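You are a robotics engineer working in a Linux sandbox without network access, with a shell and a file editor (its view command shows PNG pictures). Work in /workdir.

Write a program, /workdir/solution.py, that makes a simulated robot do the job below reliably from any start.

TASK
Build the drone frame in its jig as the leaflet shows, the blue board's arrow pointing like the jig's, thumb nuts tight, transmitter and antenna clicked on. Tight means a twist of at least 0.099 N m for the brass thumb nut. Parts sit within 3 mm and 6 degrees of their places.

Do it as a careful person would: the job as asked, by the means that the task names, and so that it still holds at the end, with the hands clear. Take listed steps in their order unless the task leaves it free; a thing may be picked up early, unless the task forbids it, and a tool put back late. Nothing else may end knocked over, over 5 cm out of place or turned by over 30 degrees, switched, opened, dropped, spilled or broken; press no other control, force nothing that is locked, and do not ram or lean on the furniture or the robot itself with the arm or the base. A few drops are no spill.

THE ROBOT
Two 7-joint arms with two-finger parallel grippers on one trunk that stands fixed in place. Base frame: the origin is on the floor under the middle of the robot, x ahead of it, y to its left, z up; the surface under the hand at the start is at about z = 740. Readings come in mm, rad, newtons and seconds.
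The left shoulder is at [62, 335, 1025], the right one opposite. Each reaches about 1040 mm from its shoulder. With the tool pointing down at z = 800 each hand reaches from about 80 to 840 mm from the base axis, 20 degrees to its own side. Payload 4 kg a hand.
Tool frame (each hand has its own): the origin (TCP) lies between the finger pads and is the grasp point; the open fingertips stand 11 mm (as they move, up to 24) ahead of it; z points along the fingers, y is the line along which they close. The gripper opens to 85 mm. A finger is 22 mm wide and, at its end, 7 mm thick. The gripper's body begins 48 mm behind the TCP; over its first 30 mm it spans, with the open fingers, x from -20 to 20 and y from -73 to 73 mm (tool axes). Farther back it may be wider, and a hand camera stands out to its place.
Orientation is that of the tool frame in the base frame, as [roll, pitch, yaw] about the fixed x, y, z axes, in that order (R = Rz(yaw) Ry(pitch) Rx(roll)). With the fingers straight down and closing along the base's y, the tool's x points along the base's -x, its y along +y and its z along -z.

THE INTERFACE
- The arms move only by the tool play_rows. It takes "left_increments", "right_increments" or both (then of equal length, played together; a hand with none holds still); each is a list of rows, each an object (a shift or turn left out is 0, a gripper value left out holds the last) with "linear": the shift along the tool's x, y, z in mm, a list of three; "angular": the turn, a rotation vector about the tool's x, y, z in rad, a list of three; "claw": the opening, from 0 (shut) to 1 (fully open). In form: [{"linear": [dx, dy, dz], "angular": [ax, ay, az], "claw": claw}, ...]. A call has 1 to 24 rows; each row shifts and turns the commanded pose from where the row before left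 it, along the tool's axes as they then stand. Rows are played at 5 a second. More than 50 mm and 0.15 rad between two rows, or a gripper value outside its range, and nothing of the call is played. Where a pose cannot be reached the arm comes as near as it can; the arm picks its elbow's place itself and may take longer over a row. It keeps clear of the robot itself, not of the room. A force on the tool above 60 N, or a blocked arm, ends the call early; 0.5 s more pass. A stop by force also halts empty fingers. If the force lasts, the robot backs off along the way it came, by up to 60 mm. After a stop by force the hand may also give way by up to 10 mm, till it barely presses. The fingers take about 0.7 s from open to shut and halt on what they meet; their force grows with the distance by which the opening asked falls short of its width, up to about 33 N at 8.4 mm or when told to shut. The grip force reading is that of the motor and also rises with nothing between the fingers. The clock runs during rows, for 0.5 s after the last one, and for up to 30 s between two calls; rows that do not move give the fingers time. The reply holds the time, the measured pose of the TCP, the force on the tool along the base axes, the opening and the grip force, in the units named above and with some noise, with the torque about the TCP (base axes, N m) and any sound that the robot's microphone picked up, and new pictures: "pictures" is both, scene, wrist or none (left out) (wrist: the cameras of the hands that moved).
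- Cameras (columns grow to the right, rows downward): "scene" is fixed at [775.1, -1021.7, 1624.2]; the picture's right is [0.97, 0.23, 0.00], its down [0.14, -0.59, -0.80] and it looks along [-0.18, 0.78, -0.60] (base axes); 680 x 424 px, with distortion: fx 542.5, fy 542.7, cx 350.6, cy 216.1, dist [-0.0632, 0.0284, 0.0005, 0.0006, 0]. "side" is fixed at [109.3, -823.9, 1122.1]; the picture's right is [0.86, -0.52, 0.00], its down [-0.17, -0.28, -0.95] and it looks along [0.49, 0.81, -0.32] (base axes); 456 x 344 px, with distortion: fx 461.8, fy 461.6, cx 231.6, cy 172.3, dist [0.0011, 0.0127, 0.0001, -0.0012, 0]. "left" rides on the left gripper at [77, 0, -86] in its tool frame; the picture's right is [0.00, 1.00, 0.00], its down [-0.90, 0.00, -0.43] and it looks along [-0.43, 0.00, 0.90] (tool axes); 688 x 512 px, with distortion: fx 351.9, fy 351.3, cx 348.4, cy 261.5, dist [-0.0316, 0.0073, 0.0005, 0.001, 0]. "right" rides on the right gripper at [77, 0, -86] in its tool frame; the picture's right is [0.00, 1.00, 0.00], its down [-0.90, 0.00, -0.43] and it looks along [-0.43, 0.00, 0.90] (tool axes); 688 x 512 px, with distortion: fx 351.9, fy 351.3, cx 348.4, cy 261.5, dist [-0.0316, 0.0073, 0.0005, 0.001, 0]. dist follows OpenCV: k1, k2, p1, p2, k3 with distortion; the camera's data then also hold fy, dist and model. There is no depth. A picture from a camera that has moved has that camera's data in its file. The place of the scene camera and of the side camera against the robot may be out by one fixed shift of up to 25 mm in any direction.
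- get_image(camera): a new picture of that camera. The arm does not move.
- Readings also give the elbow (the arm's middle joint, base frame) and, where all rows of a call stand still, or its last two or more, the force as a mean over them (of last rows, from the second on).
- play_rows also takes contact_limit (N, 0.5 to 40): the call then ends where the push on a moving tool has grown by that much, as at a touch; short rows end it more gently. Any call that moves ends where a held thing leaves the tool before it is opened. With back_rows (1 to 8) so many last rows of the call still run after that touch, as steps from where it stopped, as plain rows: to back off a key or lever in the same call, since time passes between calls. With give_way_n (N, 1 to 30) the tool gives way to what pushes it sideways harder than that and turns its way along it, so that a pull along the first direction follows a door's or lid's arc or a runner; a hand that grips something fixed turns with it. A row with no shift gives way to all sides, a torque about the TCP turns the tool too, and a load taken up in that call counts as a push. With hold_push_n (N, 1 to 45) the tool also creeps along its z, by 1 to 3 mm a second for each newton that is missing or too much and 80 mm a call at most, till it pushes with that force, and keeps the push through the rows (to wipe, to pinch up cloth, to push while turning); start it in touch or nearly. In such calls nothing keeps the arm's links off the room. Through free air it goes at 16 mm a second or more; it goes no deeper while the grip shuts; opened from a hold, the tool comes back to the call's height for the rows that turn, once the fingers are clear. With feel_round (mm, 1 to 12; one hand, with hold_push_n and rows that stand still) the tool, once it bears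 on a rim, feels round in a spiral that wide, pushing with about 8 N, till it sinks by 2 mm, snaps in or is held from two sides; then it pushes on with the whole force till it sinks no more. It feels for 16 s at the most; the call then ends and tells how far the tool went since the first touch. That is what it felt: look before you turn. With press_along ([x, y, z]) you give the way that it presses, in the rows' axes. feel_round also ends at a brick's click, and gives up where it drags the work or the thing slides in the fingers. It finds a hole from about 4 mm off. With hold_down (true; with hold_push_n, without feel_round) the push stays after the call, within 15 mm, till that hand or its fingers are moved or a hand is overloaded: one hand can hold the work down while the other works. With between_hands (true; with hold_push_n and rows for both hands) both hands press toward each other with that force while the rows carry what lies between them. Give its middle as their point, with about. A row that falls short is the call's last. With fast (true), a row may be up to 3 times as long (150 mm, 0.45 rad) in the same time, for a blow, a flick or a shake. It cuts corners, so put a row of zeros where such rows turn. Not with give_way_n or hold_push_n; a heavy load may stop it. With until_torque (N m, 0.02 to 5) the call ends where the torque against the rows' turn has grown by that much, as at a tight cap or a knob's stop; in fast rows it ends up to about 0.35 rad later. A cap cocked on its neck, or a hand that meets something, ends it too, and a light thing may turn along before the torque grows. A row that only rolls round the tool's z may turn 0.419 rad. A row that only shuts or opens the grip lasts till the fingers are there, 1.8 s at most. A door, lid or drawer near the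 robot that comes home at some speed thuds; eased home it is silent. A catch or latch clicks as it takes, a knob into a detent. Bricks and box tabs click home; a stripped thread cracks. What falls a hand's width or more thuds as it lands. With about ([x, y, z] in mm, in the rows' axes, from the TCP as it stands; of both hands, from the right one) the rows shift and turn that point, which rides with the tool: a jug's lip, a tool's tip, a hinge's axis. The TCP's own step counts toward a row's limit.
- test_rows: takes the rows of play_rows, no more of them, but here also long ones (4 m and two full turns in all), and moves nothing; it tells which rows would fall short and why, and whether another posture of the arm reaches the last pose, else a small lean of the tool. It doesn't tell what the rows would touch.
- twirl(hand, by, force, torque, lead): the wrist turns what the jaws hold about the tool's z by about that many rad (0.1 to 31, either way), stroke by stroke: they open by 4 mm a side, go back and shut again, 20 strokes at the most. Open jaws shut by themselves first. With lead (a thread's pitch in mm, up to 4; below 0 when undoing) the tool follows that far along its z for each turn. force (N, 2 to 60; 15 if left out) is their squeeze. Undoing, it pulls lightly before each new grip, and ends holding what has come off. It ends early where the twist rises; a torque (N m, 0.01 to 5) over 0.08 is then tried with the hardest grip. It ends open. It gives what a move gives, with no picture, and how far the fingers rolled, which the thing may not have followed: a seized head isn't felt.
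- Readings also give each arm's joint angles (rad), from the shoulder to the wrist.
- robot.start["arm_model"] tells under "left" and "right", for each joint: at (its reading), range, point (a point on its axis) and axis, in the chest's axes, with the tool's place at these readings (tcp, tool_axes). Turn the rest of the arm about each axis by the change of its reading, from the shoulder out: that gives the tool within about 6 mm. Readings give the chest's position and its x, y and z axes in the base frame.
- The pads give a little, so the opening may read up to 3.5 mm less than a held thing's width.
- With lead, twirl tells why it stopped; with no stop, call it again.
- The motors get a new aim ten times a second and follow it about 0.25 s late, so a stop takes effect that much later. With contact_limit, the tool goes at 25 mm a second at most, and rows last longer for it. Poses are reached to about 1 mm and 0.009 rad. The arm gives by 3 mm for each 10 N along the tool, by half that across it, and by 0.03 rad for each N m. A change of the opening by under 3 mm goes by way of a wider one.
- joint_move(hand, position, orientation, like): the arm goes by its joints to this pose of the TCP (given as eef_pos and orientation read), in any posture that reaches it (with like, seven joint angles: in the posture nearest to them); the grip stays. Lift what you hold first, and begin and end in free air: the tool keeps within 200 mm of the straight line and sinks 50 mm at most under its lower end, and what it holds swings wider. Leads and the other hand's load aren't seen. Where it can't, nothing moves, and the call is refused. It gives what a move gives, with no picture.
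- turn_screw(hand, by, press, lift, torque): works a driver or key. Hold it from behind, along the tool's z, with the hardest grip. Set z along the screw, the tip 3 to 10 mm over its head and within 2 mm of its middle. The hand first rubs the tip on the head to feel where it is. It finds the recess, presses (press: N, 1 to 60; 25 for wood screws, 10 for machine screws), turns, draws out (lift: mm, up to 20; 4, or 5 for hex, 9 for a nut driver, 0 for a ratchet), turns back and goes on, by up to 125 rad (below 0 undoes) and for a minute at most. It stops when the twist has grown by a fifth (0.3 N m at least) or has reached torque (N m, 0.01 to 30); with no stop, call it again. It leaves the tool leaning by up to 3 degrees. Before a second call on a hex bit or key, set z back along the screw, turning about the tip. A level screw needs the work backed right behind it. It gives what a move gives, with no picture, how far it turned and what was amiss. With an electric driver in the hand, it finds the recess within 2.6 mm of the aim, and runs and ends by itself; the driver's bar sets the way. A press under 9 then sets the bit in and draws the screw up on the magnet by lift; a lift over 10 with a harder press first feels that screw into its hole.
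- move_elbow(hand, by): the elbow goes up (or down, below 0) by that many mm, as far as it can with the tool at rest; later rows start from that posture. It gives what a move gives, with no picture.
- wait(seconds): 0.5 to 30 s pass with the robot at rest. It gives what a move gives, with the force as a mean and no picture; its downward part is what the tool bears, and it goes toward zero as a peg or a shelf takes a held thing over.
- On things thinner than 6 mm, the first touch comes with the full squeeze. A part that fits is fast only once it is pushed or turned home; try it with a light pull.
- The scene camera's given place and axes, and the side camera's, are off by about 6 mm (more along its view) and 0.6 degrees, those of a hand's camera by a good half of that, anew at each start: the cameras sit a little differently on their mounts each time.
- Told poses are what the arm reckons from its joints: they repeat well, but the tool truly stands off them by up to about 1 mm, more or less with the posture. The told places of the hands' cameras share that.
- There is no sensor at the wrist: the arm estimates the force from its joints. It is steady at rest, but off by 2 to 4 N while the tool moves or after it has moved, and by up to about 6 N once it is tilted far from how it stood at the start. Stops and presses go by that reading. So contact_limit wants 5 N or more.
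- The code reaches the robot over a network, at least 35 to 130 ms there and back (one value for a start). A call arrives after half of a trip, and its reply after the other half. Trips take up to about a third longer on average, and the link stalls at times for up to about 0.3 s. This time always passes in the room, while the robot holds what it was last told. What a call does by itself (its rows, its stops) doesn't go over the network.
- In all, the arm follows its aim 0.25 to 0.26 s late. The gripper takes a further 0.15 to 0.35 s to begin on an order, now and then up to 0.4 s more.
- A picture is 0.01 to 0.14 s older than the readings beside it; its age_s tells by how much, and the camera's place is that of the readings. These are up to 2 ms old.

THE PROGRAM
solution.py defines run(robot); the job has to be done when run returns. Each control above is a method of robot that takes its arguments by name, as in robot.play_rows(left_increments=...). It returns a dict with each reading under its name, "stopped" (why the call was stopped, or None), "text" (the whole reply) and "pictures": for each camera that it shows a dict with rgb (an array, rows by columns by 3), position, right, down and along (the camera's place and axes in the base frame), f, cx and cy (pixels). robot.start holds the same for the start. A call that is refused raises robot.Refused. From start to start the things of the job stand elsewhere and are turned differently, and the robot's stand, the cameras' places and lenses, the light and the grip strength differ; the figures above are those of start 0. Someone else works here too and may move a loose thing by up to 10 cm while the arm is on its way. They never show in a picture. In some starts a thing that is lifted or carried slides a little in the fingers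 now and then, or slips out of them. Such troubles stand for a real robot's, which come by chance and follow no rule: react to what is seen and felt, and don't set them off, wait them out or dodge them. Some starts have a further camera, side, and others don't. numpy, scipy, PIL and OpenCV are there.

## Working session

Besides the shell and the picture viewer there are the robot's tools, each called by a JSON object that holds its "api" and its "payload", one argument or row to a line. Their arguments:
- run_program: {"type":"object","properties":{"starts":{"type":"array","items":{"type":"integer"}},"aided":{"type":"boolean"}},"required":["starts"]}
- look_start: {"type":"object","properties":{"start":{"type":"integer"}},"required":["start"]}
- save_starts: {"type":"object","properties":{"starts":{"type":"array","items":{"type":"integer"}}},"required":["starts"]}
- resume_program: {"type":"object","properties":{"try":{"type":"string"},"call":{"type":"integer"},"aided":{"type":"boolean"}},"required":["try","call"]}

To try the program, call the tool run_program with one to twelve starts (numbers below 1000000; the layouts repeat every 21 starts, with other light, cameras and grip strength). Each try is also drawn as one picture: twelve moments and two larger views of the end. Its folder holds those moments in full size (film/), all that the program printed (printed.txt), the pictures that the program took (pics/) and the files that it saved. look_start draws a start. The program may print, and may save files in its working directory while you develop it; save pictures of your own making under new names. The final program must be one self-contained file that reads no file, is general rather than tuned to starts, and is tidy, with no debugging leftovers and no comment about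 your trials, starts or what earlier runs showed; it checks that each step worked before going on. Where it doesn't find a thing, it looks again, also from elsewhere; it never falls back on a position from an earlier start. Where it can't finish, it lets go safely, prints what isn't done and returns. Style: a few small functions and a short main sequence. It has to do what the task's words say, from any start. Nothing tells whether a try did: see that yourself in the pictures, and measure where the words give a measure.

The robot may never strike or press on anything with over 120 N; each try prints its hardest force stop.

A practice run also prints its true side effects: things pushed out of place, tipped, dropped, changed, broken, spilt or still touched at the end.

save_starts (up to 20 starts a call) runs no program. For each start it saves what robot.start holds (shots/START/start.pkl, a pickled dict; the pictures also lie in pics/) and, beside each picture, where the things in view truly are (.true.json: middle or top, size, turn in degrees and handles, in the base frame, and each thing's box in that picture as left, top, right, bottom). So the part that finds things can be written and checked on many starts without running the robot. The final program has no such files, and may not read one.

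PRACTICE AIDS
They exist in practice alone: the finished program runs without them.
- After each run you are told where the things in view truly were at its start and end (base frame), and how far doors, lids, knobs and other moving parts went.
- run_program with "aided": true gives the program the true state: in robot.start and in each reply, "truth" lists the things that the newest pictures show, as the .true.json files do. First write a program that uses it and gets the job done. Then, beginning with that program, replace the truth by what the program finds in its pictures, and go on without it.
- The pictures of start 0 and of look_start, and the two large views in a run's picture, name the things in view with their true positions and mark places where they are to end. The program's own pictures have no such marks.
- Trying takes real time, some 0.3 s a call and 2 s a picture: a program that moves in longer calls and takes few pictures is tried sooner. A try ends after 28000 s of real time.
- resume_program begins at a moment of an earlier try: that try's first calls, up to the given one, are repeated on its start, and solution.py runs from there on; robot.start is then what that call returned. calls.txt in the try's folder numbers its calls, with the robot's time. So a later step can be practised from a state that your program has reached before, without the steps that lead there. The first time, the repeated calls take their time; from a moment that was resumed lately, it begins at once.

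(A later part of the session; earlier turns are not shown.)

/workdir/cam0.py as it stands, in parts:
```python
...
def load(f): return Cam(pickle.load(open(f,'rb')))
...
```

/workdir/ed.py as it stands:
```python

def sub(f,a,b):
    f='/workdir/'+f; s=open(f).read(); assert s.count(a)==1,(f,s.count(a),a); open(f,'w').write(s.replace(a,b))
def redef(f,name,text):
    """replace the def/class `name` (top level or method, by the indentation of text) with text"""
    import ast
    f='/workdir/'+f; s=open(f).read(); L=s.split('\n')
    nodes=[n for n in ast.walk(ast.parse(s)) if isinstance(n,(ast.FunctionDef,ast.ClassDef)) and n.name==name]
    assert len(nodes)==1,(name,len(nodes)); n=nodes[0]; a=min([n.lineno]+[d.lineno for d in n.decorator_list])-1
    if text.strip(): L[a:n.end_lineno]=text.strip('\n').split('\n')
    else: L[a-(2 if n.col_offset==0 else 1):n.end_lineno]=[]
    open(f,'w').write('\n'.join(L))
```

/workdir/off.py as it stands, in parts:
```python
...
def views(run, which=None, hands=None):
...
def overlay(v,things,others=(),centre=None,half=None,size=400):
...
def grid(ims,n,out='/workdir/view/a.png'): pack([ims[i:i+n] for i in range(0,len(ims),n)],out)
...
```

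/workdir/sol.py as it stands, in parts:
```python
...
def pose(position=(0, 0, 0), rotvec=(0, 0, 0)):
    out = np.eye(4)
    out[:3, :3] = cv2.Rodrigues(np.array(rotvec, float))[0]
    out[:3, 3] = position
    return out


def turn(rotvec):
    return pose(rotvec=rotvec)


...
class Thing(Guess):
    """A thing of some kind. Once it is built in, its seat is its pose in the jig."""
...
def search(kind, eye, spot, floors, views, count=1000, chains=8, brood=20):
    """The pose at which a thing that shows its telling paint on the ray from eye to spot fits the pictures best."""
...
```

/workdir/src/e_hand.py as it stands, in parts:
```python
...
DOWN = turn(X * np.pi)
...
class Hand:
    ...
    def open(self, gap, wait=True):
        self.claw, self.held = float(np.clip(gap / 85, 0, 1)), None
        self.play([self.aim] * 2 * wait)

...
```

```bash
cd /workdir && export OMP_NUM_THREADS=1 OPENBLAS_NUM_THREADS=1; V=0 W=130 ./lg 017_start111 150 345 | grep -v "held\|off " ; python - <<'E'
import pickle,glob,numpy as np
for f in sorted(glob.glob('/workdir/shots/*/start.pkl'))[:24]:
    d=pickle.load(open(f,'rb')); print(f.split('/')[-2], np.round(d['left_joint angles'],1), np.round(d['left_eef_pos']), np.round(d['right_joint angles'],1), np.round(d['right_eef_pos']))
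E
```

```text
150.1 DROP <antenna [444.33 0.07 758.96 y-112.2 t0.2,-0.1]>
150.1 TROUBLE practice drop
158.8 # picture 27
161.0 # picture 28
163.0 # picture 29
163.0 again [<antenna [445.27 1.45 739.51 y-170.7 t-0.3,0.1]>]
168.1 # picture 30
168.1 located <bottom plate [432.02 127.92 746.53 y-94.5 t-1.0,-13.5]> 0.46 [0.45, 0.25]
170.9 # picture 31
170.9 located <bottom plate [432.12 127.64 746.60 y-94.5 t-1.1,-13.6]> 0.64 [0.56, 0.23]
176.7 grasped [-0.39, 0.0, -0.04]
182.0 # picture 32
183.9 # picture 33
187.0 short bottom plate -0.58 (0.00 0.12 0.58 -0.11 -0.06 -0.07)
190.0 # picture 34
190.0 seated bottom plate (0.20 -0.18 -0.14 0.34 -0.24 0.08) 0.66
190.0 STEP 1 orange arm cpu 53
197.6 # picture 35
197.6 located <orange arm [703.84 -223.30 740.58 y-111.4 t-0.0,-0.0]> 0.65 [0.66, 0.68]
200.5 # picture 36
200.5 located <orange arm [703.76 -223.22 740.61 y-111.4 t-0.0,-0.0]> 0.69 [0.70, 0.71]
206.3 grasped [-0.5, 0.0, 1.31]
209.2 DROP <orange arm [684.32 -162.73 846.15 y-79.4 t0.2,-0.1]>
209.2 TROUBLE practice drop
213.5 # picture 37
215.8 # picture 38
218.0 # picture 39
218.0 again [<orange arm [686.87 -128.02 758.54 y-63.0 t11.4,-0.0]>]
222.0 # picture 40
222.0 located <orange arm [363.86 -170.69 739.80 y26.5 t-0.0,0.0]> 0.66 [0.66, 0.69]
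224.8 # picture 41
224.8 located <orange arm [363.71 -170.96 740.08 y26.4 t0.0,-0.0]> 0.63 [0.68, 0.70]
231.0 grasped [0.72, -0.0, 0.88]
236.0 # picture 42
238.0 # picture 43
249.9 short orange arm 0.36 (-0.30 -0.21 -0.36 0.03 0.10 0.00)
253.3 # picture 44
253.3 seated orange arm (0.02 0.55 -0.40 0.12 -0.04 0.31) 0.61
253.3 STEP 2 orange arm cpu 58
256.4 # picture 45
256.4 located <orange arm [687.00 -128.20 758.50 y-63.0 t10.9,-0.5]> 0.60 [0.60, 0.33]
259.5 # picture 46
259.5 located <orange arm [686.99 -128.22 758.51 y-63.1 t10.8,-0.3]> 0.52 [0.60, 0.30]
265.1 grasped [0.93, -0.0, -3.12]
270.2 # picture 47
272.1 # picture 48
279.3 # picture 49
291.0 short orange arm -0.87 (-1.09 0.66 0.87 0.07 -0.06 -0.16)
294.2 # picture 50
294.2 seated orange arm (0.63 0.09 -1.14 -0.24 -0.26 -0.27) 0.56
294.2 STEP 3 silver arm cpu 61
302.9 # picture 51
302.9 located <silver arm [767.39 -293.39 740.51 y92.6 t0.0,-0.0]> 0.58 [0.58, 0.61]
305.9 # picture 52
305.9 located <silver arm [767.41 -293.39 740.53 y92.6 t0.0,-0.0]> 0.61 [0.61, 0.63]
313.8 grasped [-0.2, 0.0, 1.13]
319.0 # picture 53
320.9 # picture 54
329.1 short silver arm 47.12 (-1.13 -0.60 -47.12 -0.14 0.05 0.11)
337.4 short silver arm 11.80 (-0.17 -0.51 -11.80 0.21 -0.18 -0.17)
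0 [ 0.4  0.4  0.7  1.5 -0.2  1.4 -2.8] [ 510.  364. 1035.] [ 0.3  0.4 -0.3  1.4  0.1  1.4  2.5] [ 450.  -94. 1057.]
1 [ 0.1  0.5 -0.5  1.4  0.3  1.3  2.6] [519. 159. 989.] [-0.6  0.6 -1.4  1.5  0.6  1.5  2.4] [ 474. -266. 1055.]
10 [-0.1  0.3 -0.7  1.5  0.2  1.5  2.5] [ 429.  163. 1086.] [-0.5  0.5 -1.1  1.5  0.5  1.4  2.5] [ 488. -239. 1026.]
11 [-0.2  0.4 -0.6  1.5  0.3  1.3  2.6] [ 496.  220. 1000.] [-0.4  0.6 -1.2  1.4  0.5  1.5  2.4] [ 493. -230. 1042.]
12 [ 0.4  0.4 -0.3  1.3  0.1  1.5  2.5] [ 453.   78. 1085.] [ 0.8  0.4  1.3  1.6 -0.3  1.4 -2.6] [ 449. -386. 1061.]
13 [-0.   0.3 -0.6  1.5  0.2  1.4  2.6] [ 429.  165. 1076.] [-0.2  0.5 -0.8  1.4  0.4  1.4  2.5] [ 512. -183. 1030.]
14 [-0.4  0.5 -1.1  1.4  0.5  1.5  2.5] [ 492.  230. 1066.] [-0.4  0.5 -1.   1.4  0.5  1.4  2.5] [ 497. -222. 1039.]
15 [ 0.3  0.4  0.6  1.5 -0.2  1.4 -2.8] [ 499.  380. 1042.] [ 0.3  0.4 -0.4  1.3  0.2  1.5  2.5] [ 450.  -93. 1073.]
16 [-0.1  0.4 -0.6  1.4  0.2  1.4  2.7] [ 504.  203. 1043.] [-0.4  0.6 -1.1  1.5  0.5  1.4  2.4] [ 493. -230. 1021.]
17 [ 0.3  0.4 -0.4  1.3  0.1  1.5  2.5] [ 451.   89. 1084.] [ 0.5  0.5  0.9  1.5 -0.4  1.4 -2.7] [ 513. -361. 1020.]
18 [ 0.3  0.4 -0.4  1.3  0.1  1.5  2.5] [ 449.  101. 1090.] [-0.8  0.5 -1.4  1.5  0.5  1.6  2.5] [ 451. -303. 1094.]
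19 [ 0.1  0.4 -0.5  1.5  0.2  1.4  2.5] [ 443.  120. 1047.] [ 0.4  0.6  0.9  1.4 -0.4  1.4 -2.7] [ 546. -377. 1011.]
2 [-0.2  0.5 -0.7  1.4  0.3  1.3  2.6] [ 501.  211. 1023.] [ 0.1  0.3 -0.6  1.4  0.2  1.5  2.5] [ 442. -125. 1089.]
21 [ 0.5  0.4  1.   1.4 -0.4  1.5 -2.7] [ 501.  386. 1080.] [ 0.3  0.4 -0.4  1.3  0.1  1.5  2.5] [ 448.  -99. 1076.]
22 [ 0.3  0.4 -0.4  1.4  0.2  1.4  2.5] [ 451.   91. 1044.] [-0.6  0.6 -1.2  1.5  0.5  1.4  2.4] [ 481. -253. 1023.]
23 [-0.6  0.5 -1.   1.6  0.4  1.3  2.6] [ 470.  273. 1016.] [-0.2  0.5 -0.9  1.3  0.4  1.4  2.5] [ 512. -182. 1043.]
24 [-0.5  0.7 -1.3  1.4  0.7  1.5  2.4] [ 531.  278. 1000.] [ 0.1  0.6 -0.6  1.2  0.3  1.4  2.5] [ 528. -130. 1027.]
25 [ 0.7  0.3 -0.1  1.5  0.   1.3  2.4] [ 374.   41. 1043.] [ 0.4  0.5  1.   1.5 -0.4  1.4 -2.5] [ 517. -435. 1014.]
3 [ 0.7  0.6  1.1  1.5 -0.6  1.4 -2.7] [537. 324. 992.] [ 0.   0.4 -0.7  1.4  0.2  1.4  2.4] [ 443. -122. 1057.]
4 [ 0.2  0.3 -0.4  1.4  0.2  1.4  2.5] [ 445.  116. 1070.] [ 0.6  0.4  1.1  1.7 -0.4  1.3 -2.6] [ 480. -365. 1004.]
42 [ 0.6  0.5  1.   1.6 -0.4  1.3 -2.6] [ 502.  376. 1001.] [ 0.2  0.6 -0.5  1.2  0.3  1.4  2.5] [ 535.  -98. 1019.]
5 [-0.2  0.2 -0.7  1.6  0.1  1.4  2.6] [ 414.  201. 1078.] [ 0.1  0.4 -0.6  1.5  0.2  1.3  2.4] [ 447. -107. 1034.]
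6 [-0.1  0.6 -0.7  1.4  0.4  1.3  2.5] [516. 169. 999.] [-0.3  0.5 -0.9  1.5  0.4  1.3  2.5] [ 500. -212.  996.]
7 [-0.5  0.5 -1.1  1.6  0.5  1.3  2.5] [476. 263. 999.] [-0.3  0.5 -0.9  1.5  0.4  1.3  2.5] [ 504. -205. 1004.]
```

```bash
cd /workdir && export OMP_NUM_THREADS=1 OPENBLAS_NUM_THREADS=1; python - <<'E'
from off import *
vs=views('017_start111',[44,47,50,51,53,54])
grid([overlay(v,[],size=460) for v in vs],3)
E
V=2 W=140 ./lg 017_start111 279 330 | grep " \. " | grep -v " 1 \[" 
```

```text
291.0 . r 24 {cl: 8} [551.20 -149.40 796.40 y-94.7 l-3.6,-0.9] e(0.85 -0.81 0.81 -0.01 0.01 0.17) g28.0 F[-0.7, -0.9, 2.2]
292.5 . r 2 [551.10 -149.30 795.30 y-94.7 l-3.6,-0.9] e(0.75 -0.71 -0.29 -0.01 0.01 0.17) g37.2 F[0.3, 0.0, -1.6]
293.5 . r 2 [551.40 -149.00 841.20 y-94.8 l-3.6,-1.1] e(1.05 -0.41 0.61 -0.02 -0.16 0.06) g37.2 F[1.0, -0.1, -1.5]
296.1 . r move_elbow {'by': 150} [551.40 -149.00 840.90 y-94.7 l-3.6,-0.9] e(0.47 -0.18 -0.02 -0.01 0.04 0.15) g37.2 F[1.1, 0.7, -1.2] {'rig
301.4 . r 24 [656.70 -276.50 869.80 y85.0 l0.1,-0.6] e(-0.33 -0.48 -0.20 -0.01 -0.19 0.16) g84.8 F[0.6, 0.7, -0.9]
305.2 . r 5 [766.80 -282.30 801.60 y92.4 l-0.1,-0.1] e(-0.04 -0.89 0.69 -0.12 -0.09 -0.23) g24.0 F[0.9, -0.3, 0.7]
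307.5 . r 2 [766.00 -281.50 800.10 y92.4 l0.0,-0.0] e(-0.85 -0.08 -0.83 -0.02 -0.02 -0.26) g24.0 F[-0.9, -0.9, 0.5]
312.2 . r 6 {cl: 6} [767.30 -280.70 764.50 y92.9 l0.0,-0.0] e(0.47 0.43 1.08 -0.01 -0.04 0.25) g24.0 F[0.3, 1.1, 0.8]
313.8 . r 2 [767.00 -281.60 764.80 y92.5 l0.0,-0.1] e(0.17 -0.47 1.38 -0.01 -0.11 -0.21) g12.4 F[0.5, 0.2, 2.8]
318.2 . r 15 [669.50 -1.20 850.40 y39.5 l0.2,0.2] e(0.70 -0.18 1.76 0.07 0.09 -0.01) g12.4 F[1.1, -0.2, -0.9]
329.1 . r 24 {cl: 8} [669.60 0.30 838.70 y39.6 l0.2,-0.1] e(1.16 0.68 48.95 0.08 0.00 -0.19) g12.4 F[0.3, -0.3, 1.1] TOUCH6"}
```

View /workdir/view/a.png

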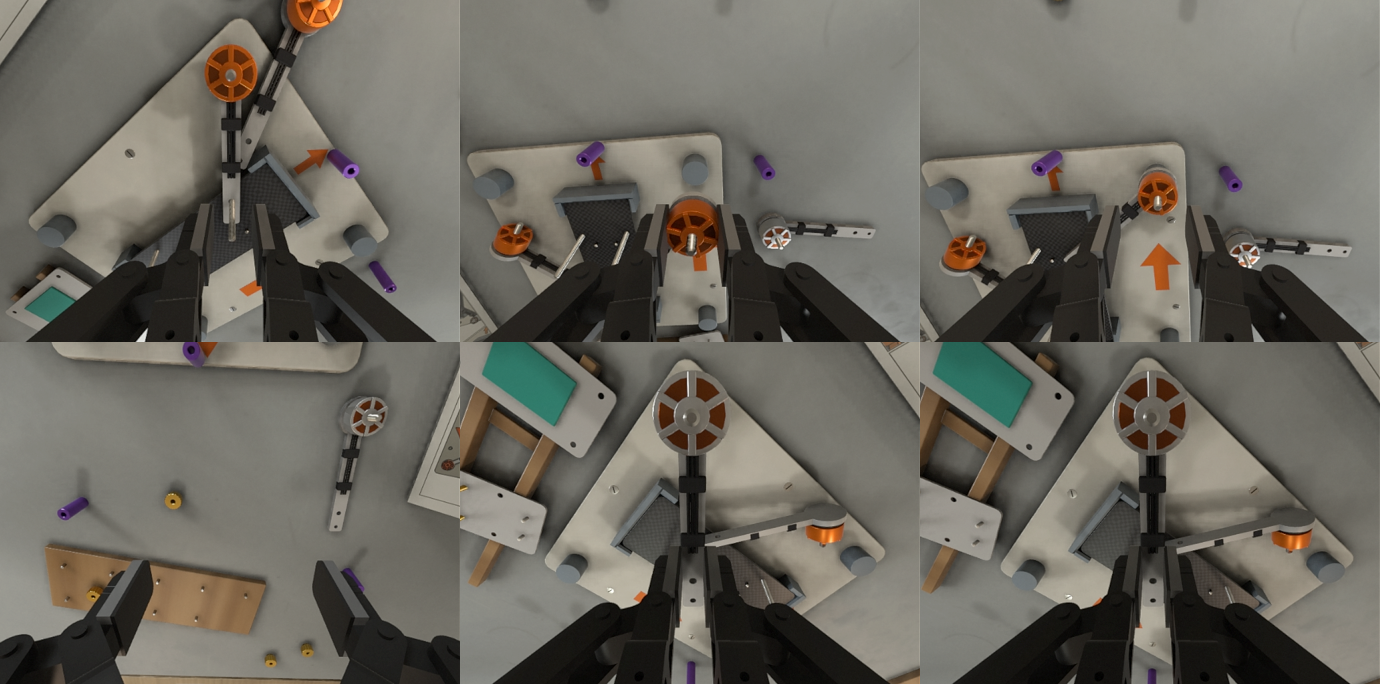

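```bash
cd /workdir && Q=1 V=2 W=330 ./lg 017_start111 294 320 | grep " \. " | sed -E 's/ e\([^)]*\)//' ; grep -c heard runs/017_start111/log.txt; ls runs/017_start111 | grep -v pkl; ls runs/017_start111/film | head -30
```

```text
294.2 . r 1 [551.30 -149.00 840.70 y-94.7 l-3.6,-0.9] g37.2 F[0.6, 0.4, -1.1] q[0.8, 0.8, 0.8, 1.5, -0.6, 1.0, -1.6]
296.1 . r move_elbow {'by': 150} [551.40 -149.00 840.90 y-94.7 l-3.6,-0.9] g37.2 F[1.1, 0.7, -1.2] q[0.7, 0.7, 0.5, 1.5, -0.3, 1.0, -1.8] {'right hand out of reach, approached as far as the arm can': 'row 1'}
301.4 . r 24 [656.70 -276.50 869.80 y85.0 l0.1,-0.6] g84.8 F[0.6, 0.7, -0.9] q[-0.1, 0.9, -0.4, 1.2, 0.3, 1.2, 1.2]
302.2 . r 1 [662.10 -281.70 869.70 y92.6 l0.4,-0.4] g84.8 F[1.0, -0.2, 0.2] q[-0.1, 0.9, -0.4, 1.1, 0.3, 1.2, 1.3]
302.9 . r 1 [661.60 -281.90 869.30 y92.4 l0.4,-0.5] g84.8 F[2.0, -0.6, 0.1] q[-0.1, 0.9, -0.4, 1.1, 0.3, 1.2, 1.3]
305.2 . r 5 [766.80 -282.30 801.60 y92.4 l-0.1,-0.1] g24.0 F[0.9, -0.3, 0.7] q[-0.0, 1.3, -0.3, 0.5, 0.3, 1.4, 1.5]
305.9 . r 1 [766.50 -282.40 801.10 y92.4 l0.0,-0.0] g24.0 F[-0.4, -0.6, -0.1] q[-0.0, 1.3, -0.3, 0.5, 0.3, 1.4, 1.5]
307.5 . r 2 [766.00 -281.50 800.10 y92.4 l0.0,-0.0] g24.0 F[-0.9, -0.9, 0.5] q[-0.0, 1.3, -0.3, 0.5, 0.3, 1.4, 1.5]
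308.3 . r 1 [768.20 -281.40 775.20 y92.4 l-0.1,-0.3] g24.0 F[0.0, -0.9, 0.6] q[-0.0, 1.3, -0.3, 0.5, 0.3, 1.4, 1.4]
309.0 . r 1 [766.10 -281.30 771.30 y92.9 l-0.0,0.1] g24.0 F[-0.5, -0.5, -0.5] q[-0.0, 1.3, -0.3, 0.5, 0.3, 1.4, 1.5]
309.8 . r 1 [766.40 -281.80 772.20 y92.9 l-0.0,0.1] g24.0 F[-0.1, -0.5, -1.6] q[-0.0, 1.3, -0.3, 0.5, 0.3, 1.4, 1.5]
310.5 . r 1 [766.80 -280.90 772.00 y92.9 l-0.0,0.1] g24.0 F[0.2, -0.9, -1.4] q[-0.0, 1.3, -0.3, 0.5, 0.3, 1.4, 1.5]
312.2 . r 6 {cl: 6} [767.30 -280.70 764.50 y92.9 l0.0,-0.0] g24.0 F[0.3, 1.1, 0.8] q[-0.0, 1.3, -0.3, 0.5, 0.3, 1.4, 1.5]
313.8 . r 2 [767.00 -281.60 764.80 y92.5 l0.0,-0.1] g12.4 F[0.5, 0.2, 2.8] q[-0.0, 1.3, -0.3, 0.5, 0.3, 1.4, 1.4]
314.5 . r 1 [766.10 -281.20 792.70 y92.5 l-0.1,0.1] g12.4 F[0.1, 0.1, -1.8] q[-0.0, 1.3, -0.3, 0.5, 0.3, 1.4, 1.5]
318.2 . r 15 [669.50 -1.20 850.40 y39.5 l0.2,0.2] g12.4 F[1.1, -0.2, -0.9] q[0.4, 1.1, -0.2, 0.6, 0.2, 1.4, 0.1]
319.0 . r 1 [669.30 -1.40 850.10 y39.6 l0.2,0.2] g12.4 F[0.7, -0.3, -0.1] q[0.4, 1.1, -0.2, 0.6, 0.2, 1.4, 0.1]
1
calls.txt
film
film.png
log.txt
pics
printed.txt
solution.py
00_0s.png
01_55s.png
02_134s.png
03_209s.png
04_325s.png
05_538s.png
06_764s.png
07_1007s.png
08_1263s.png
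09_1574s.png
10_1943s.png
11_2284s.png
```

```bash
cd /workdir && cat > /tmp/moved.py <<'E'
import glob,re,numpy as np
for f in sorted(glob.glob('runs/01[3-9]_*/log.txt')):
    prev=None; L=[l for l in open(f) if 'candidate' not in l]
    for i,l in enumerate(L):
        if 'not where it was' in l:
            a=[x for x in L[:i] if ' located ' in x][-1]
            b=[x for x in L[max(i-2,0):] if ' again ' in x]
            d=[x for x in L[:i] if ' DROP ' in x or ' STEP ' in x][-1]
            if 'DROP' in d: continue
            print(f[5:-8], ' '.join(a.split())[:90], '->', ' '.join(b[0].split()[2:])[:70] if b else None)
E
python /tmp/moved.py | head -30; cat runs/017_start111/printed.txt | tail -5
```

```text
014_start118 564.5 located <spacer [745.40 -255.57 738.51 y-131.3 t-5.8,-4.5]> 0.27 -> [<spacer [745.15 -251.99 739.41 y94.8 t4.7,-1.1]>]
014_start118 615.3 located <spacer [443.08 -241.27 739.34 y75.5 t-4.3,-5.7]> 0.14 -> [<spacer [442.23 -241.56 739.69 y-168.6 t-0.1,0.2]>]
016_start129 1576.7 located <antenna [853.22 -237.10 739.30 y-75.7 t0.0,-0.0]> 0.26 [0.28, 0.29] -> [<antenna [854.05 -237.15 739.71 y-29.3 t0.2,-0.6]>]
016_start129 1596.8 located <antenna [853.30 -237.01 739.42 y-29.3 t0.0,-0.0]> 0.24 [0.30, 0.33] -> [<antenna [853.69 -237.08 739.92 y11.4 t0.1,-0.3]>]
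016_start129 1615.2 located <antenna [853.00 -236.99 739.31 y11.4 t0.0,-0.0]> 0.24 [0.25, 0.28] -> [<antenna [853.69 -236.98 739.99 y-14.2 t0.3,-0.5]>]
016_start129 1633.5 located <antenna [853.25 -236.95 738.98 y-14.2 t0.0,-0.0]> 0.25 [0.32, 0.36] -> [<antenna [853.87 -236.86 740.12 y-154.2 t0.3,-0.7]>]
016_start129 1653.7 located <antenna [853.38 -236.72 739.67 y-154.2 t0.6,-0.2]> 0.26 [0.38, 0.38] -> [<antenna [853.86 -236.89 739.66 y-126.6 t0.3,-0.5]>]
016_start137 1557.5 located <antenna [827.60 -189.72 737.10 y166.9 t-0.0,-0.0]> 0.27 [0.23, 0.26] -> []
017_start105 349.4 located <orange arm [603.16 52.84 781.13 y-47.1 t-0.0,0.0]> 0.21 [0.17, 0.22] -> []
017_start105 589.5 located <orange arm [587.61 65.26 737.98 y-47.1 t2.1,-13.0]> 0.17 [0.16, 0.16] -> []
017_start105 1500.8 located <orange arm [584.00 70.17 741.12 y-45.5 t0.0,0.0]> 0.16 [0.18, 0.18] -> []
017_start114 878.5 located <spacer [688.96 66.94 749.48 y-94.8 t82.5,-33.7]> 0.07 [0.33, 0.20] -> [<spacer [669.08 56.19 738.02 y-146.9 t12.1,36.2]>]
017_start114 895.7 located <spacer [666.67 63.49 733.72 y-146.7 t4.2,53.8]> 0.23 [0.27, 0.20] -> [<spacer [674.22 63.00 737.06 y-152.4 t7.3,32.5]>]
017_start114 913.8 located <spacer [669.46 65.37 730.58 y-152.4 t7.1,45.9]> 0.21 [0.25, 0.20] -> [<spacer [677.82 63.34 739.56 y-152.6 t20.9,19.1]>]
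017_start114 931.4 located <spacer [675.37 57.11 740.80 y-152.3 t30.0,13.8]> 0.16 [0.25, 0.22] -> []
Not finished: the transmitter cannot be gripped. Still to fit: transmitter, red board, blue board, spacer, spacer, spacer, spacer, camera, top plate, nut, nut, nut, nut, antenna
```

```bash
cd /workdir && python - <<'E'
import cv2,numpy as np
a=[cv2.imread(f'runs/017_start111/film/{n}.png') for n in('03_209s','04_325s')]
print(a[0].shape)
cv2.imwrite('view/a.png',np.hstack(a))
E
```

```text
(400, 640, 3)
```

View /workdir/view/a.png

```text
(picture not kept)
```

```bash
cd /workdir; G="TROUBLE|DROP|again|STEP" W=120 ./lg 017_start114 | grep -v "practice drop" | awk '{print}' | head -80
```

```text
110.3 STEP 0 bottom plate cpu 47
164.7 DROP <nut [419.69 -0.47 758.12 y-90.0 t-0.2,0.1]>
173.8 again [<nut [418.82 0.59 740.22 y127.9 t4.9,0.8]>]
207.2 STEP 1 orange arm cpu 51
234.5 DROP <orange arm [545.50 11.59 845.09 y-56.7 t-0.2,0.3]>
247.4 again [<orange arm [483.78 7.50 770.64 y-70.4 t16.1,0.6]>]
287.7 STEP 2 orange arm cpu 56
323.6 STEP 3 silver arm cpu 58
341.2 DROP <silver arm [444.96 -58.12 780.18 y-90.0 t0.1,0.1]>
351.2 again [<silver arm [448.07 -11.68 739.86 y-95.7 t-0.2,0.0]>]
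392.4 STEP 4 silver arm cpu 63
432.6 STEP 5 middle plate cpu 65
476.4 STEP 6 transmitter cpu 68
509.3 STEP 7 red board cpu 70
527.5 DROP <red board [543.39 251.10 848.50 y94.0 t0.2,0.1]>
536.0 again [<red board [531.56 251.40 740.42 y-84.6 t-0.9,1.7]>]
571.7 STEP 8 blue board cpu 74
595.8 DROP <blue board [553.89 142.61 845.84 y-84.6 t-0.0,0.2]>
604.7 again [<blue board [534.53 166.51 770.80 y-81.9 t-0.4,-0.9]>]
624.1 TROUBLE the left arm does not get there
652.3 again [<blue board [446.11 -76.28 739.69 y-44.6 t0.2,0.1]>]
689.9 STEP 9 spacer cpu 81
726.6 STEP 10 spacer cpu 83
750.4 DROP <spacer [610.68 142.79 825.14 y179.8 t-0.0,-0.3]>
758.5 again []
797.8 STEP 11 spacer cpu 88
829.9 STEP 12 spacer cpu 90
878.5 TROUBLE the spacer is not where it was
889.3 again [<spacer [669.08 56.19 738.02 y-146.9 t12.1,36.2]>]
895.7 TROUBLE the spacer is not where it was
906.0 again [<spacer [674.22 63.00 737.06 y-152.4 t7.3,32.5]>]
913.8 TROUBLE the spacer is not where it was
923.2 again [<spacer [677.82 63.34 739.56 y-152.6 t20.9,19.1]>]
931.4 TROUBLE the spacer is not where it was
941.5 again []
994.1 DROP <spacer [459.92 -49.70 842.99 y-0.3 t0.4,-74.8]>
1008.4 again [<spacer [365.33 -152.29 746.06 y178.7 t33.3,84.8]>]
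1038.2 TROUBLE the fingers do not get round the spacer
1053.2 again [<spacer [365.09 -152.60 745.76 y-93.6 t33.1,86.7]>]
1068.1 TROUBLE the spacer is not where it was
1082.2 again [<spacer [364.95 -152.61 745.98 y103.7 t33.1,86.6]>]
1110.7 TROUBLE the fingers do not get round the spacer
1133.2 again [<spacer [365.26 -152.68 745.71 y-13.8 t33.0,85.8]>]
1154.5 TROUBLE the spacer is not where it was
1170.3 again []
1217.5 TROUBLE the spacer is not where it was
1243.0 again [<spacer [365.15 -152.75 745.78 y-55.5 t32.7,85.8]>]
1288.7 TROUBLE the left arm was stopped
1313.2 again [<spacer [419.01 50.04 738.79 y95.0 t-0.1,0.7]>]
1350.0 . l 2 {hp: 9, fr: 3} [567.50 58.60 811.70 y-22.2 l-0.5,0.4] g9.9 F[0.0, 0.3, 1.0] stopped in row 2 (left hand): i
1355.8 STEP 13 camera cpu 121
1381.2 DROP <camera [623.01 158.57 843.03 y-95.9 t-0.4,-0.1]>
1397.9 again [<camera [718.37 239.03 740.52 y85.3 t0.3,-0.1]>]
1440.3 . l 2 {hp: 9, fr: 3} [589.10 59.60 798.50 y-90.1 l-0.6,0.8] g58.9 F[1.2, 0.0, -0.2] stopped in row 2 (left hand):
1445.7 STEP 14 top plate cpu 126
1473.9 DROP <top plate [588.28 98.49 823.22 y89.6 t-0.1,0.1]>
1491.5 again []
1674.0 TROUBLE no top plate is found
1698.5 again []
1876.7 TROUBLE no top plate is found
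1899.2 again []
2080.3 TROUBLE no top plate is found
2104.1 again []
2287.6 TROUBLE no top plate is found
2311.4 again []
2492.6 TROUBLE no top plate is found
2516.6 again []
2696.3 TROUBLE no top plate is found
2718.7 again []
2895.7 TROUBLE no top plate is found
2918.6 again []
3102.1 TROUBLE no top plate is found
3124.5 again []
3303.9 TROUBLE no top plate is found
3326.4 again []
3503.3 TROUBLE no top plate is found
3525.4 again []
3702.8 TROUBLE no top plate is found
3725.0 again []
3906.8 TROUBLE no top plate is found
```

```bash
cd /workdir && Q=1 V=2 W=250 ./lg 017_start114 612 626 | tail -6;  Q=1 V=2 W=250 ./lg 017_start114 1270 1290 | tail -9
```

```text
619.4 . l 6 {cl: 6} [535.00 166.60 793.90 y-82.0 l0.0,-0.1] e(0.10 0.01 0.46 0.01 -0.09 -0.19) g50.4 F[0.4, -0.4, 2.0] q[0.1, 0.8, -0.3, 1.6, 0.3, 0.8, 0.9]
621.3 . l 2 [536.70 166.80 796.00 y-81.8 l-0.2,-0.4] e(1.80 0.21 2.56 -0.23 -0.41 -0.02) g38.7 F[2.8, 0.2, 4.2] q[0.1, 0.8, -0.3, 1.6, 0.3, 0.8, 0.9]
621.3 grasped [-0.06, -0.0, -0.89]
622.2 . l 1 [534.60 166.40 822.80 y-81.8 l-0.2,0.1] e(-0.30 -0.19 -0.64 -0.24 0.06 0.04) g38.7 F[1.4, -0.1, -0.1] q[0.1, 0.7, -0.3, 1.6, 0.3, 0.8, 0.9]
624.1 . l 5 [551.20 151.50 833.80 y-88.3 l7.1,7.5] e(-36.83 52.13 6.04 7.43 7.19 2.32) g38.7 F[-2.6, 1.8, -0.3] q[0.2, 0.9, -0.3, 1.3, 0.3, 1.2, 0.9] stopped in row 5 (left hand): the arm was blocked (hand on something outside); the commanded pose is
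624.1 TROUBLE the left arm does not get there
1282.3 . l 1 [437.00 38.00 790.40 y-34.4 l24.3,35.4] e(-0.06 -0.07 -0.10 0.02 -0.05 0.08) g10.4 F[-0.4, -0.7, 1.2] q[0.5, 1.4, -0.7, 0.7, -2.6, -1.9, 2.8] {'stops so far': 1}
1282.3 # picture 205
1282.3 held (-0.43 0.01 0.04 0.04 6.01 -0.09) [0.28, 0.36]
1284.5 . l 1 [437.60 37.90 777.30 y-34.9 l27.5,39.9] e(-2.11 1.43 -0.60 -0.38 -0.34 -0.16) g10.4 F[-2.0, -1.4, -2.0] q[0.6, 1.4, -0.1, 0.5, -3.1, -2.1, 3.1] {'stops so far': 1}
1286.7 . l 8 {cl: 6} [437.70 37.60 770.70 y-34.9 l27.6,40.0] e(-0.85 0.35 5.13 -0.24 -0.18 -0.13) g10.4 F[-1.6, -0.6, 0.1] q[0.6, 1.4, -0.2, 0.5, -3.0, -2.1, 3.1] TOUCH8"}
1287.9 . l 2 [437.70 37.60 770.70 y-34.9 l27.6,40.0] e(0.00 0.00 0.00 0.00 0.00 0.00) g19.2 F[-1.2, -0.6, -0.6] q[0.6, 1.4, -0.2, 0.5, -3.0, -2.1, 3.1] {'stops so far': 1}
1288.7 . l 2 [436.50 38.30 781.20 y-34.9 l27.6,40.0] e(-1.20 0.70 -34.50 0.00 0.00 0.00) g19.2 F[-1.5, -1.4, -1.2] q[0.6, 1.4, -0.2, 0.5, -3.0, -2.1, 3.1] {'left hand out of reach, approached as far as the arm can': 'row 1 (row 1: joint 5, 6, 7 at it
1288.7 TROUBLE the left arm was stopped
1289.6 . l 2 [435.20 39.90 802.30 y-34.7 l27.3,39.7] e(-1.30 1.60 -67.70 -0.20 -0.42 0.14) g19.2 F[-1.9, -0.3, -0.7] q[0.6, 1.4, -0.2, 0.6, -3.0, -2.1, 3.0] {'left hand out of reach, approached as far as the arm can': 'row 1 (row 1: joint 5, 6, 7 at 
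```

```bash
cd /workdir && export OMP_NUM_THREADS=1 OPENBLAS_NUM_THREADS=1; Q=1 V=2 W=200 ./lg 017_start114 1030 1039 | tail -6;  Q=1 V=2 W=200 ./lg 017_start114 1100 1111 | tail -5; G=located ./lg 017_start114 829 1260 | cut -c1-100; H=45 S=270 N=5 ./at 114:878.5:2 114:878.5:1 114:878.5 114:895.7 114:913.8 114:1030 114:1068.1 114:1154.5 114:1217.5 114:1282.3
```

```text
1033.9 . l 2 [372.40 -155.30 793.50 y-20.9 l-0.1,0.0] e(-0.09 0.36 -0.29 -0.09 0.03 -0.14) g22.1 F[-1.2, 0.8, -1.4] q[0.7, 1.0, -0.6, 1.3, -2.6, -1.0, 2.1] {'stops so far': 1}
1034.9 . l 1 [373.20 -155.70 766.10 y-21.0 l-0.1,0.0] e(0.71 -0.04 0.31 -0.09 0.03 -0.19) g22.1 F[0.1, 0.4, -2.2] q[0.7, 1.0, -0.6, 1.3, -2.5, -1.0, 2.1] {'stops so far': 1}
1035.7 . l 1 [373.10 -155.60 766.00 y-20.9 l-0.1,0.0] e(0.61 0.06 0.21 -0.09 0.03 -0.14) g22.1 F[0.2, 0.0, -2.1] q[0.7, 1.0, -0.6, 1.3, -2.5, -1.0, 2.1] {'stops so far': 1}
1036.6 . l 1 [372.30 -155.40 765.20 y-20.9 l-0.1,0.0] e(-0.19 0.26 -0.59 -0.09 0.03 -0.14) g22.1 F[0.2, 0.0, -2.1] q[0.7, 1.0, -0.6, 1.3, -2.5, -1.0, 2.1] {'stops so far': 1}
1038.2 . l 6 {cl: 6} [372.20 -155.60 764.10 y-20.9 l-0.1,0.0] e(-0.19 -0.08 7.63 -0.07 0.03 -0.11) g22.1 F[0.1, -0.2, -1.0] q[0.7, 1.0, -0.6, 1.3, -2.5, -1.0, 2.1] TOUCH5"}
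1038.2 TROUBLE the fingers do not get round the spacer
1107.3 . l 2 [372.20 -156.00 793.10 y-20.9 l-0.1,-0.1] e(-0.40 -0.23 -0.19 -0.13 -0.07 -0.16) g22.4 F[1.1, -1.1, -0.9] q[0.9, 0.9, -0.2, 1.3, -3.0, -0.9, 2.4] {'stops so far': 1}
1108.3 . l 1 [372.30 -155.10 764.90 y-20.3 l0.1,0.1] e(-0.30 0.67 -0.39 0.15 0.13 0.47) g22.4 F[-0.7, -0.4, 1.1] q[0.9, 0.9, -0.2, 1.3, -2.9, -0.9, 2.3] {'stops so far': 1}
1109.1 . l 1 [372.60 -155.50 765.30 y-20.4 l0.1,0.1] e(0.00 0.27 0.01 0.15 0.13 0.36) g22.4 F[-0.8, -0.6, 1.2] q[0.9, 1.0, -0.3, 1.3, -2.9, -0.9, 2.3] {'stops so far': 1}
1110.7 . l 6 {cl: 6} [373.50 -155.90 764.00 y-20.3 l0.1,0.1] e(0.90 -0.28 7.70 0.12 0.10 0.40) g22.1 F[-0.2, 0.2, 1.5] q[0.8, 1.0, -0.4, 1.3, -2.8, -0.9, 2.2] TOUCH5"}
1110.7 TROUBLE the fingers do not get round the spacer
868.9 located <spacer [688.41 68.07 750.96 y-94.6 t83.0,-33.7]> 0.59 [0.67, 0.25]
873.8 located <spacer [688.95 67.01 749.66 y-94.6 t82.8,-33.6]> 0.27 [0.42, 0.25]
878.5 located <spacer [688.96 66.94 749.48 y-94.8 t82.5,-33.7]> 0.07 [0.33, 0.20]
892.7 located <spacer [667.70 60.52 738.30 y-146.9 t7.6,41.8]> 0.34 [0.30, 0.23]
895.7 located <spacer [666.67 63.49 733.72 y-146.7 t4.2,53.8]> 0.23 [0.27, 0.20]
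909.8 located <spacer [672.61 62.40 736.82 y-152.4 t5.8,35.5]> 0.25 [0.24, 0.23]
913.8 located <spacer [669.46 65.37 730.58 y-152.4 t7.1,45.9]> 0.21 [0.25, 0.20]
927.0 located <spacer [676.52 58.71 738.65 y-152.4 t22.4,14.7]> 0.33 [0.31, 0.28]
931.4 located <spacer [675.37 57.11 740.80 y-152.3 t30.0,13.8]> 0.16 [0.25, 0.22]
978.2 located <spacer [688.43 68.18 751.22 y67.2 t82.8,-33.9]> 0.56 [0.62, 0.27]
983.2 located <spacer [688.97 67.20 749.97 y67.5 t82.9,-33.5]> 0.27 [0.41, 0.24]
1012.4 located <spacer [392.70 -162.04 743.62 y-40.7 t-31.3,-83.9]> 0.62 [0.75, 0.16]
1022.2 located <spacer [393.66 -163.68 743.73 y-40.3 t-30.5,-83.7]> 0.29 [0.28, 0.08]
1027.5 located <spacer [393.29 -163.34 744.11 y179.6 l27.9,72.8]> 0.63 [0.55, 0.22]
1032.2 located <spacer [393.06 -163.47 744.99 y179.7 l27.6,72.8]> 0.49 [0.56, 0.28]
1057.3 located <spacer [392.63 -161.83 743.64 y-127.9 t-31.6,-83.9]> 0.64 [0.76, 0.18]
1068.1 located <spacer [393.61 -163.45 743.74 y-126.8 t-29.6,-83.9]> 0.22 [0.21, 0.07]
1086.2 located <spacer [392.66 -162.02 743.72 y34.8 t-31.6,-84.0]> 0.63 [0.75, 0.15]
1095.6 located <spacer [393.05 -163.44 743.82 y35.0 t-30.9,-83.5]> 0.35 [0.35, 0.20]
1098.5 located <spacer [393.43 -163.58 743.21 y104.0 l27.7,72.9]> 0.68 [0.60, 0.20]
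1102.8 located <spacer [393.19 -163.58 744.31 y104.1 l27.7,73.1]> 0.55 [0.63, 0.26]
1137.2 located <spacer [392.75 -161.91 743.55 y152.2 t-31.6,-83.9]> 0.63 [0.76, 0.19]
1154.5 located <spacer [393.23 -163.43 743.66 y153.6 t-29.0,-83.5]> 0.23 [0.23, 0.10]
1217.5 located <spacer [384.74 -152.31 744.76 y-39.2 t0.0,-0.0]> 0.24 [0.16, 0.26]
1247.2 located <spacer [392.70 -162.04 743.38 y-166.0 t-31.5,-83.9]> 0.62 [0.74, 0.17]Traceback (most recent call last):
  File "/workdir/./at", line 16, in <module>
    if w[1] in('again','located','DROP') and '<' in l: part=parse(l); fresh=w[1]!='DROP'
                                                            ~~~~~^^^
  File "/workdir/off.py", line 40, in parse
    m=re.search(r'<([a-z ]+) \[(\S+) (\S+) (\S+) y(\S+) t(\S+),(\S+)\]>',line); k=m.group(1); x,y,z,yaw,a,b=map(float,m.groups()[1:])
                                                                                  ^^^^^^^
AttributeError: 'NoneType' object has no attribute 'group'
```

View /workdir/view/a.png

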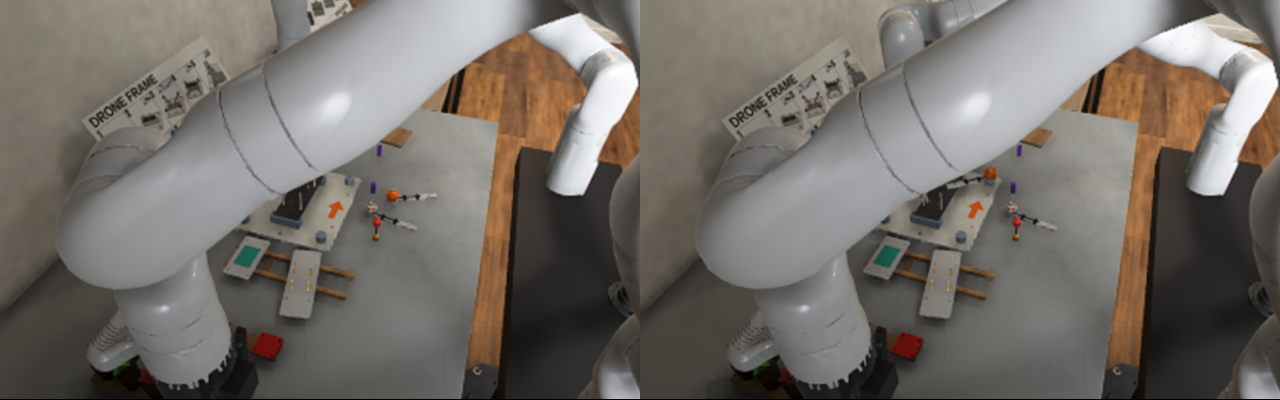

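```bash
cd /workdir && export OMP_NUM_THREADS=1 OPENBLAS_NUM_THREADS=1; python - <<'E'
from ed import *
redef('off.py','parse',r'''
def parse(line):
    m=re.search(r'<([a-z ]+) \[(\S+) (\S+) (\S+) y(\S+) ([tl])(\S+),(\S+)\]>',line); k=m.group(1); x,y,z,yaw,a,b=map(float,m.group(2,3,4,5,7,8))
    return Thing(k,pose((x,y,z),np.radians([a,b,0]))@turn(Z*np.radians(yaw))@(DOWN if m.group(6)=='l' else pose()))
''')
E
H=45 S=270 N=5 ./at 114:878.5:2 114:878.5:1 114:878.5 114:895.7 114:913.8 114:1033 114:1068.1 114:1154.5 114:1217.5 114:1282.3
```

```text
(no output)
```

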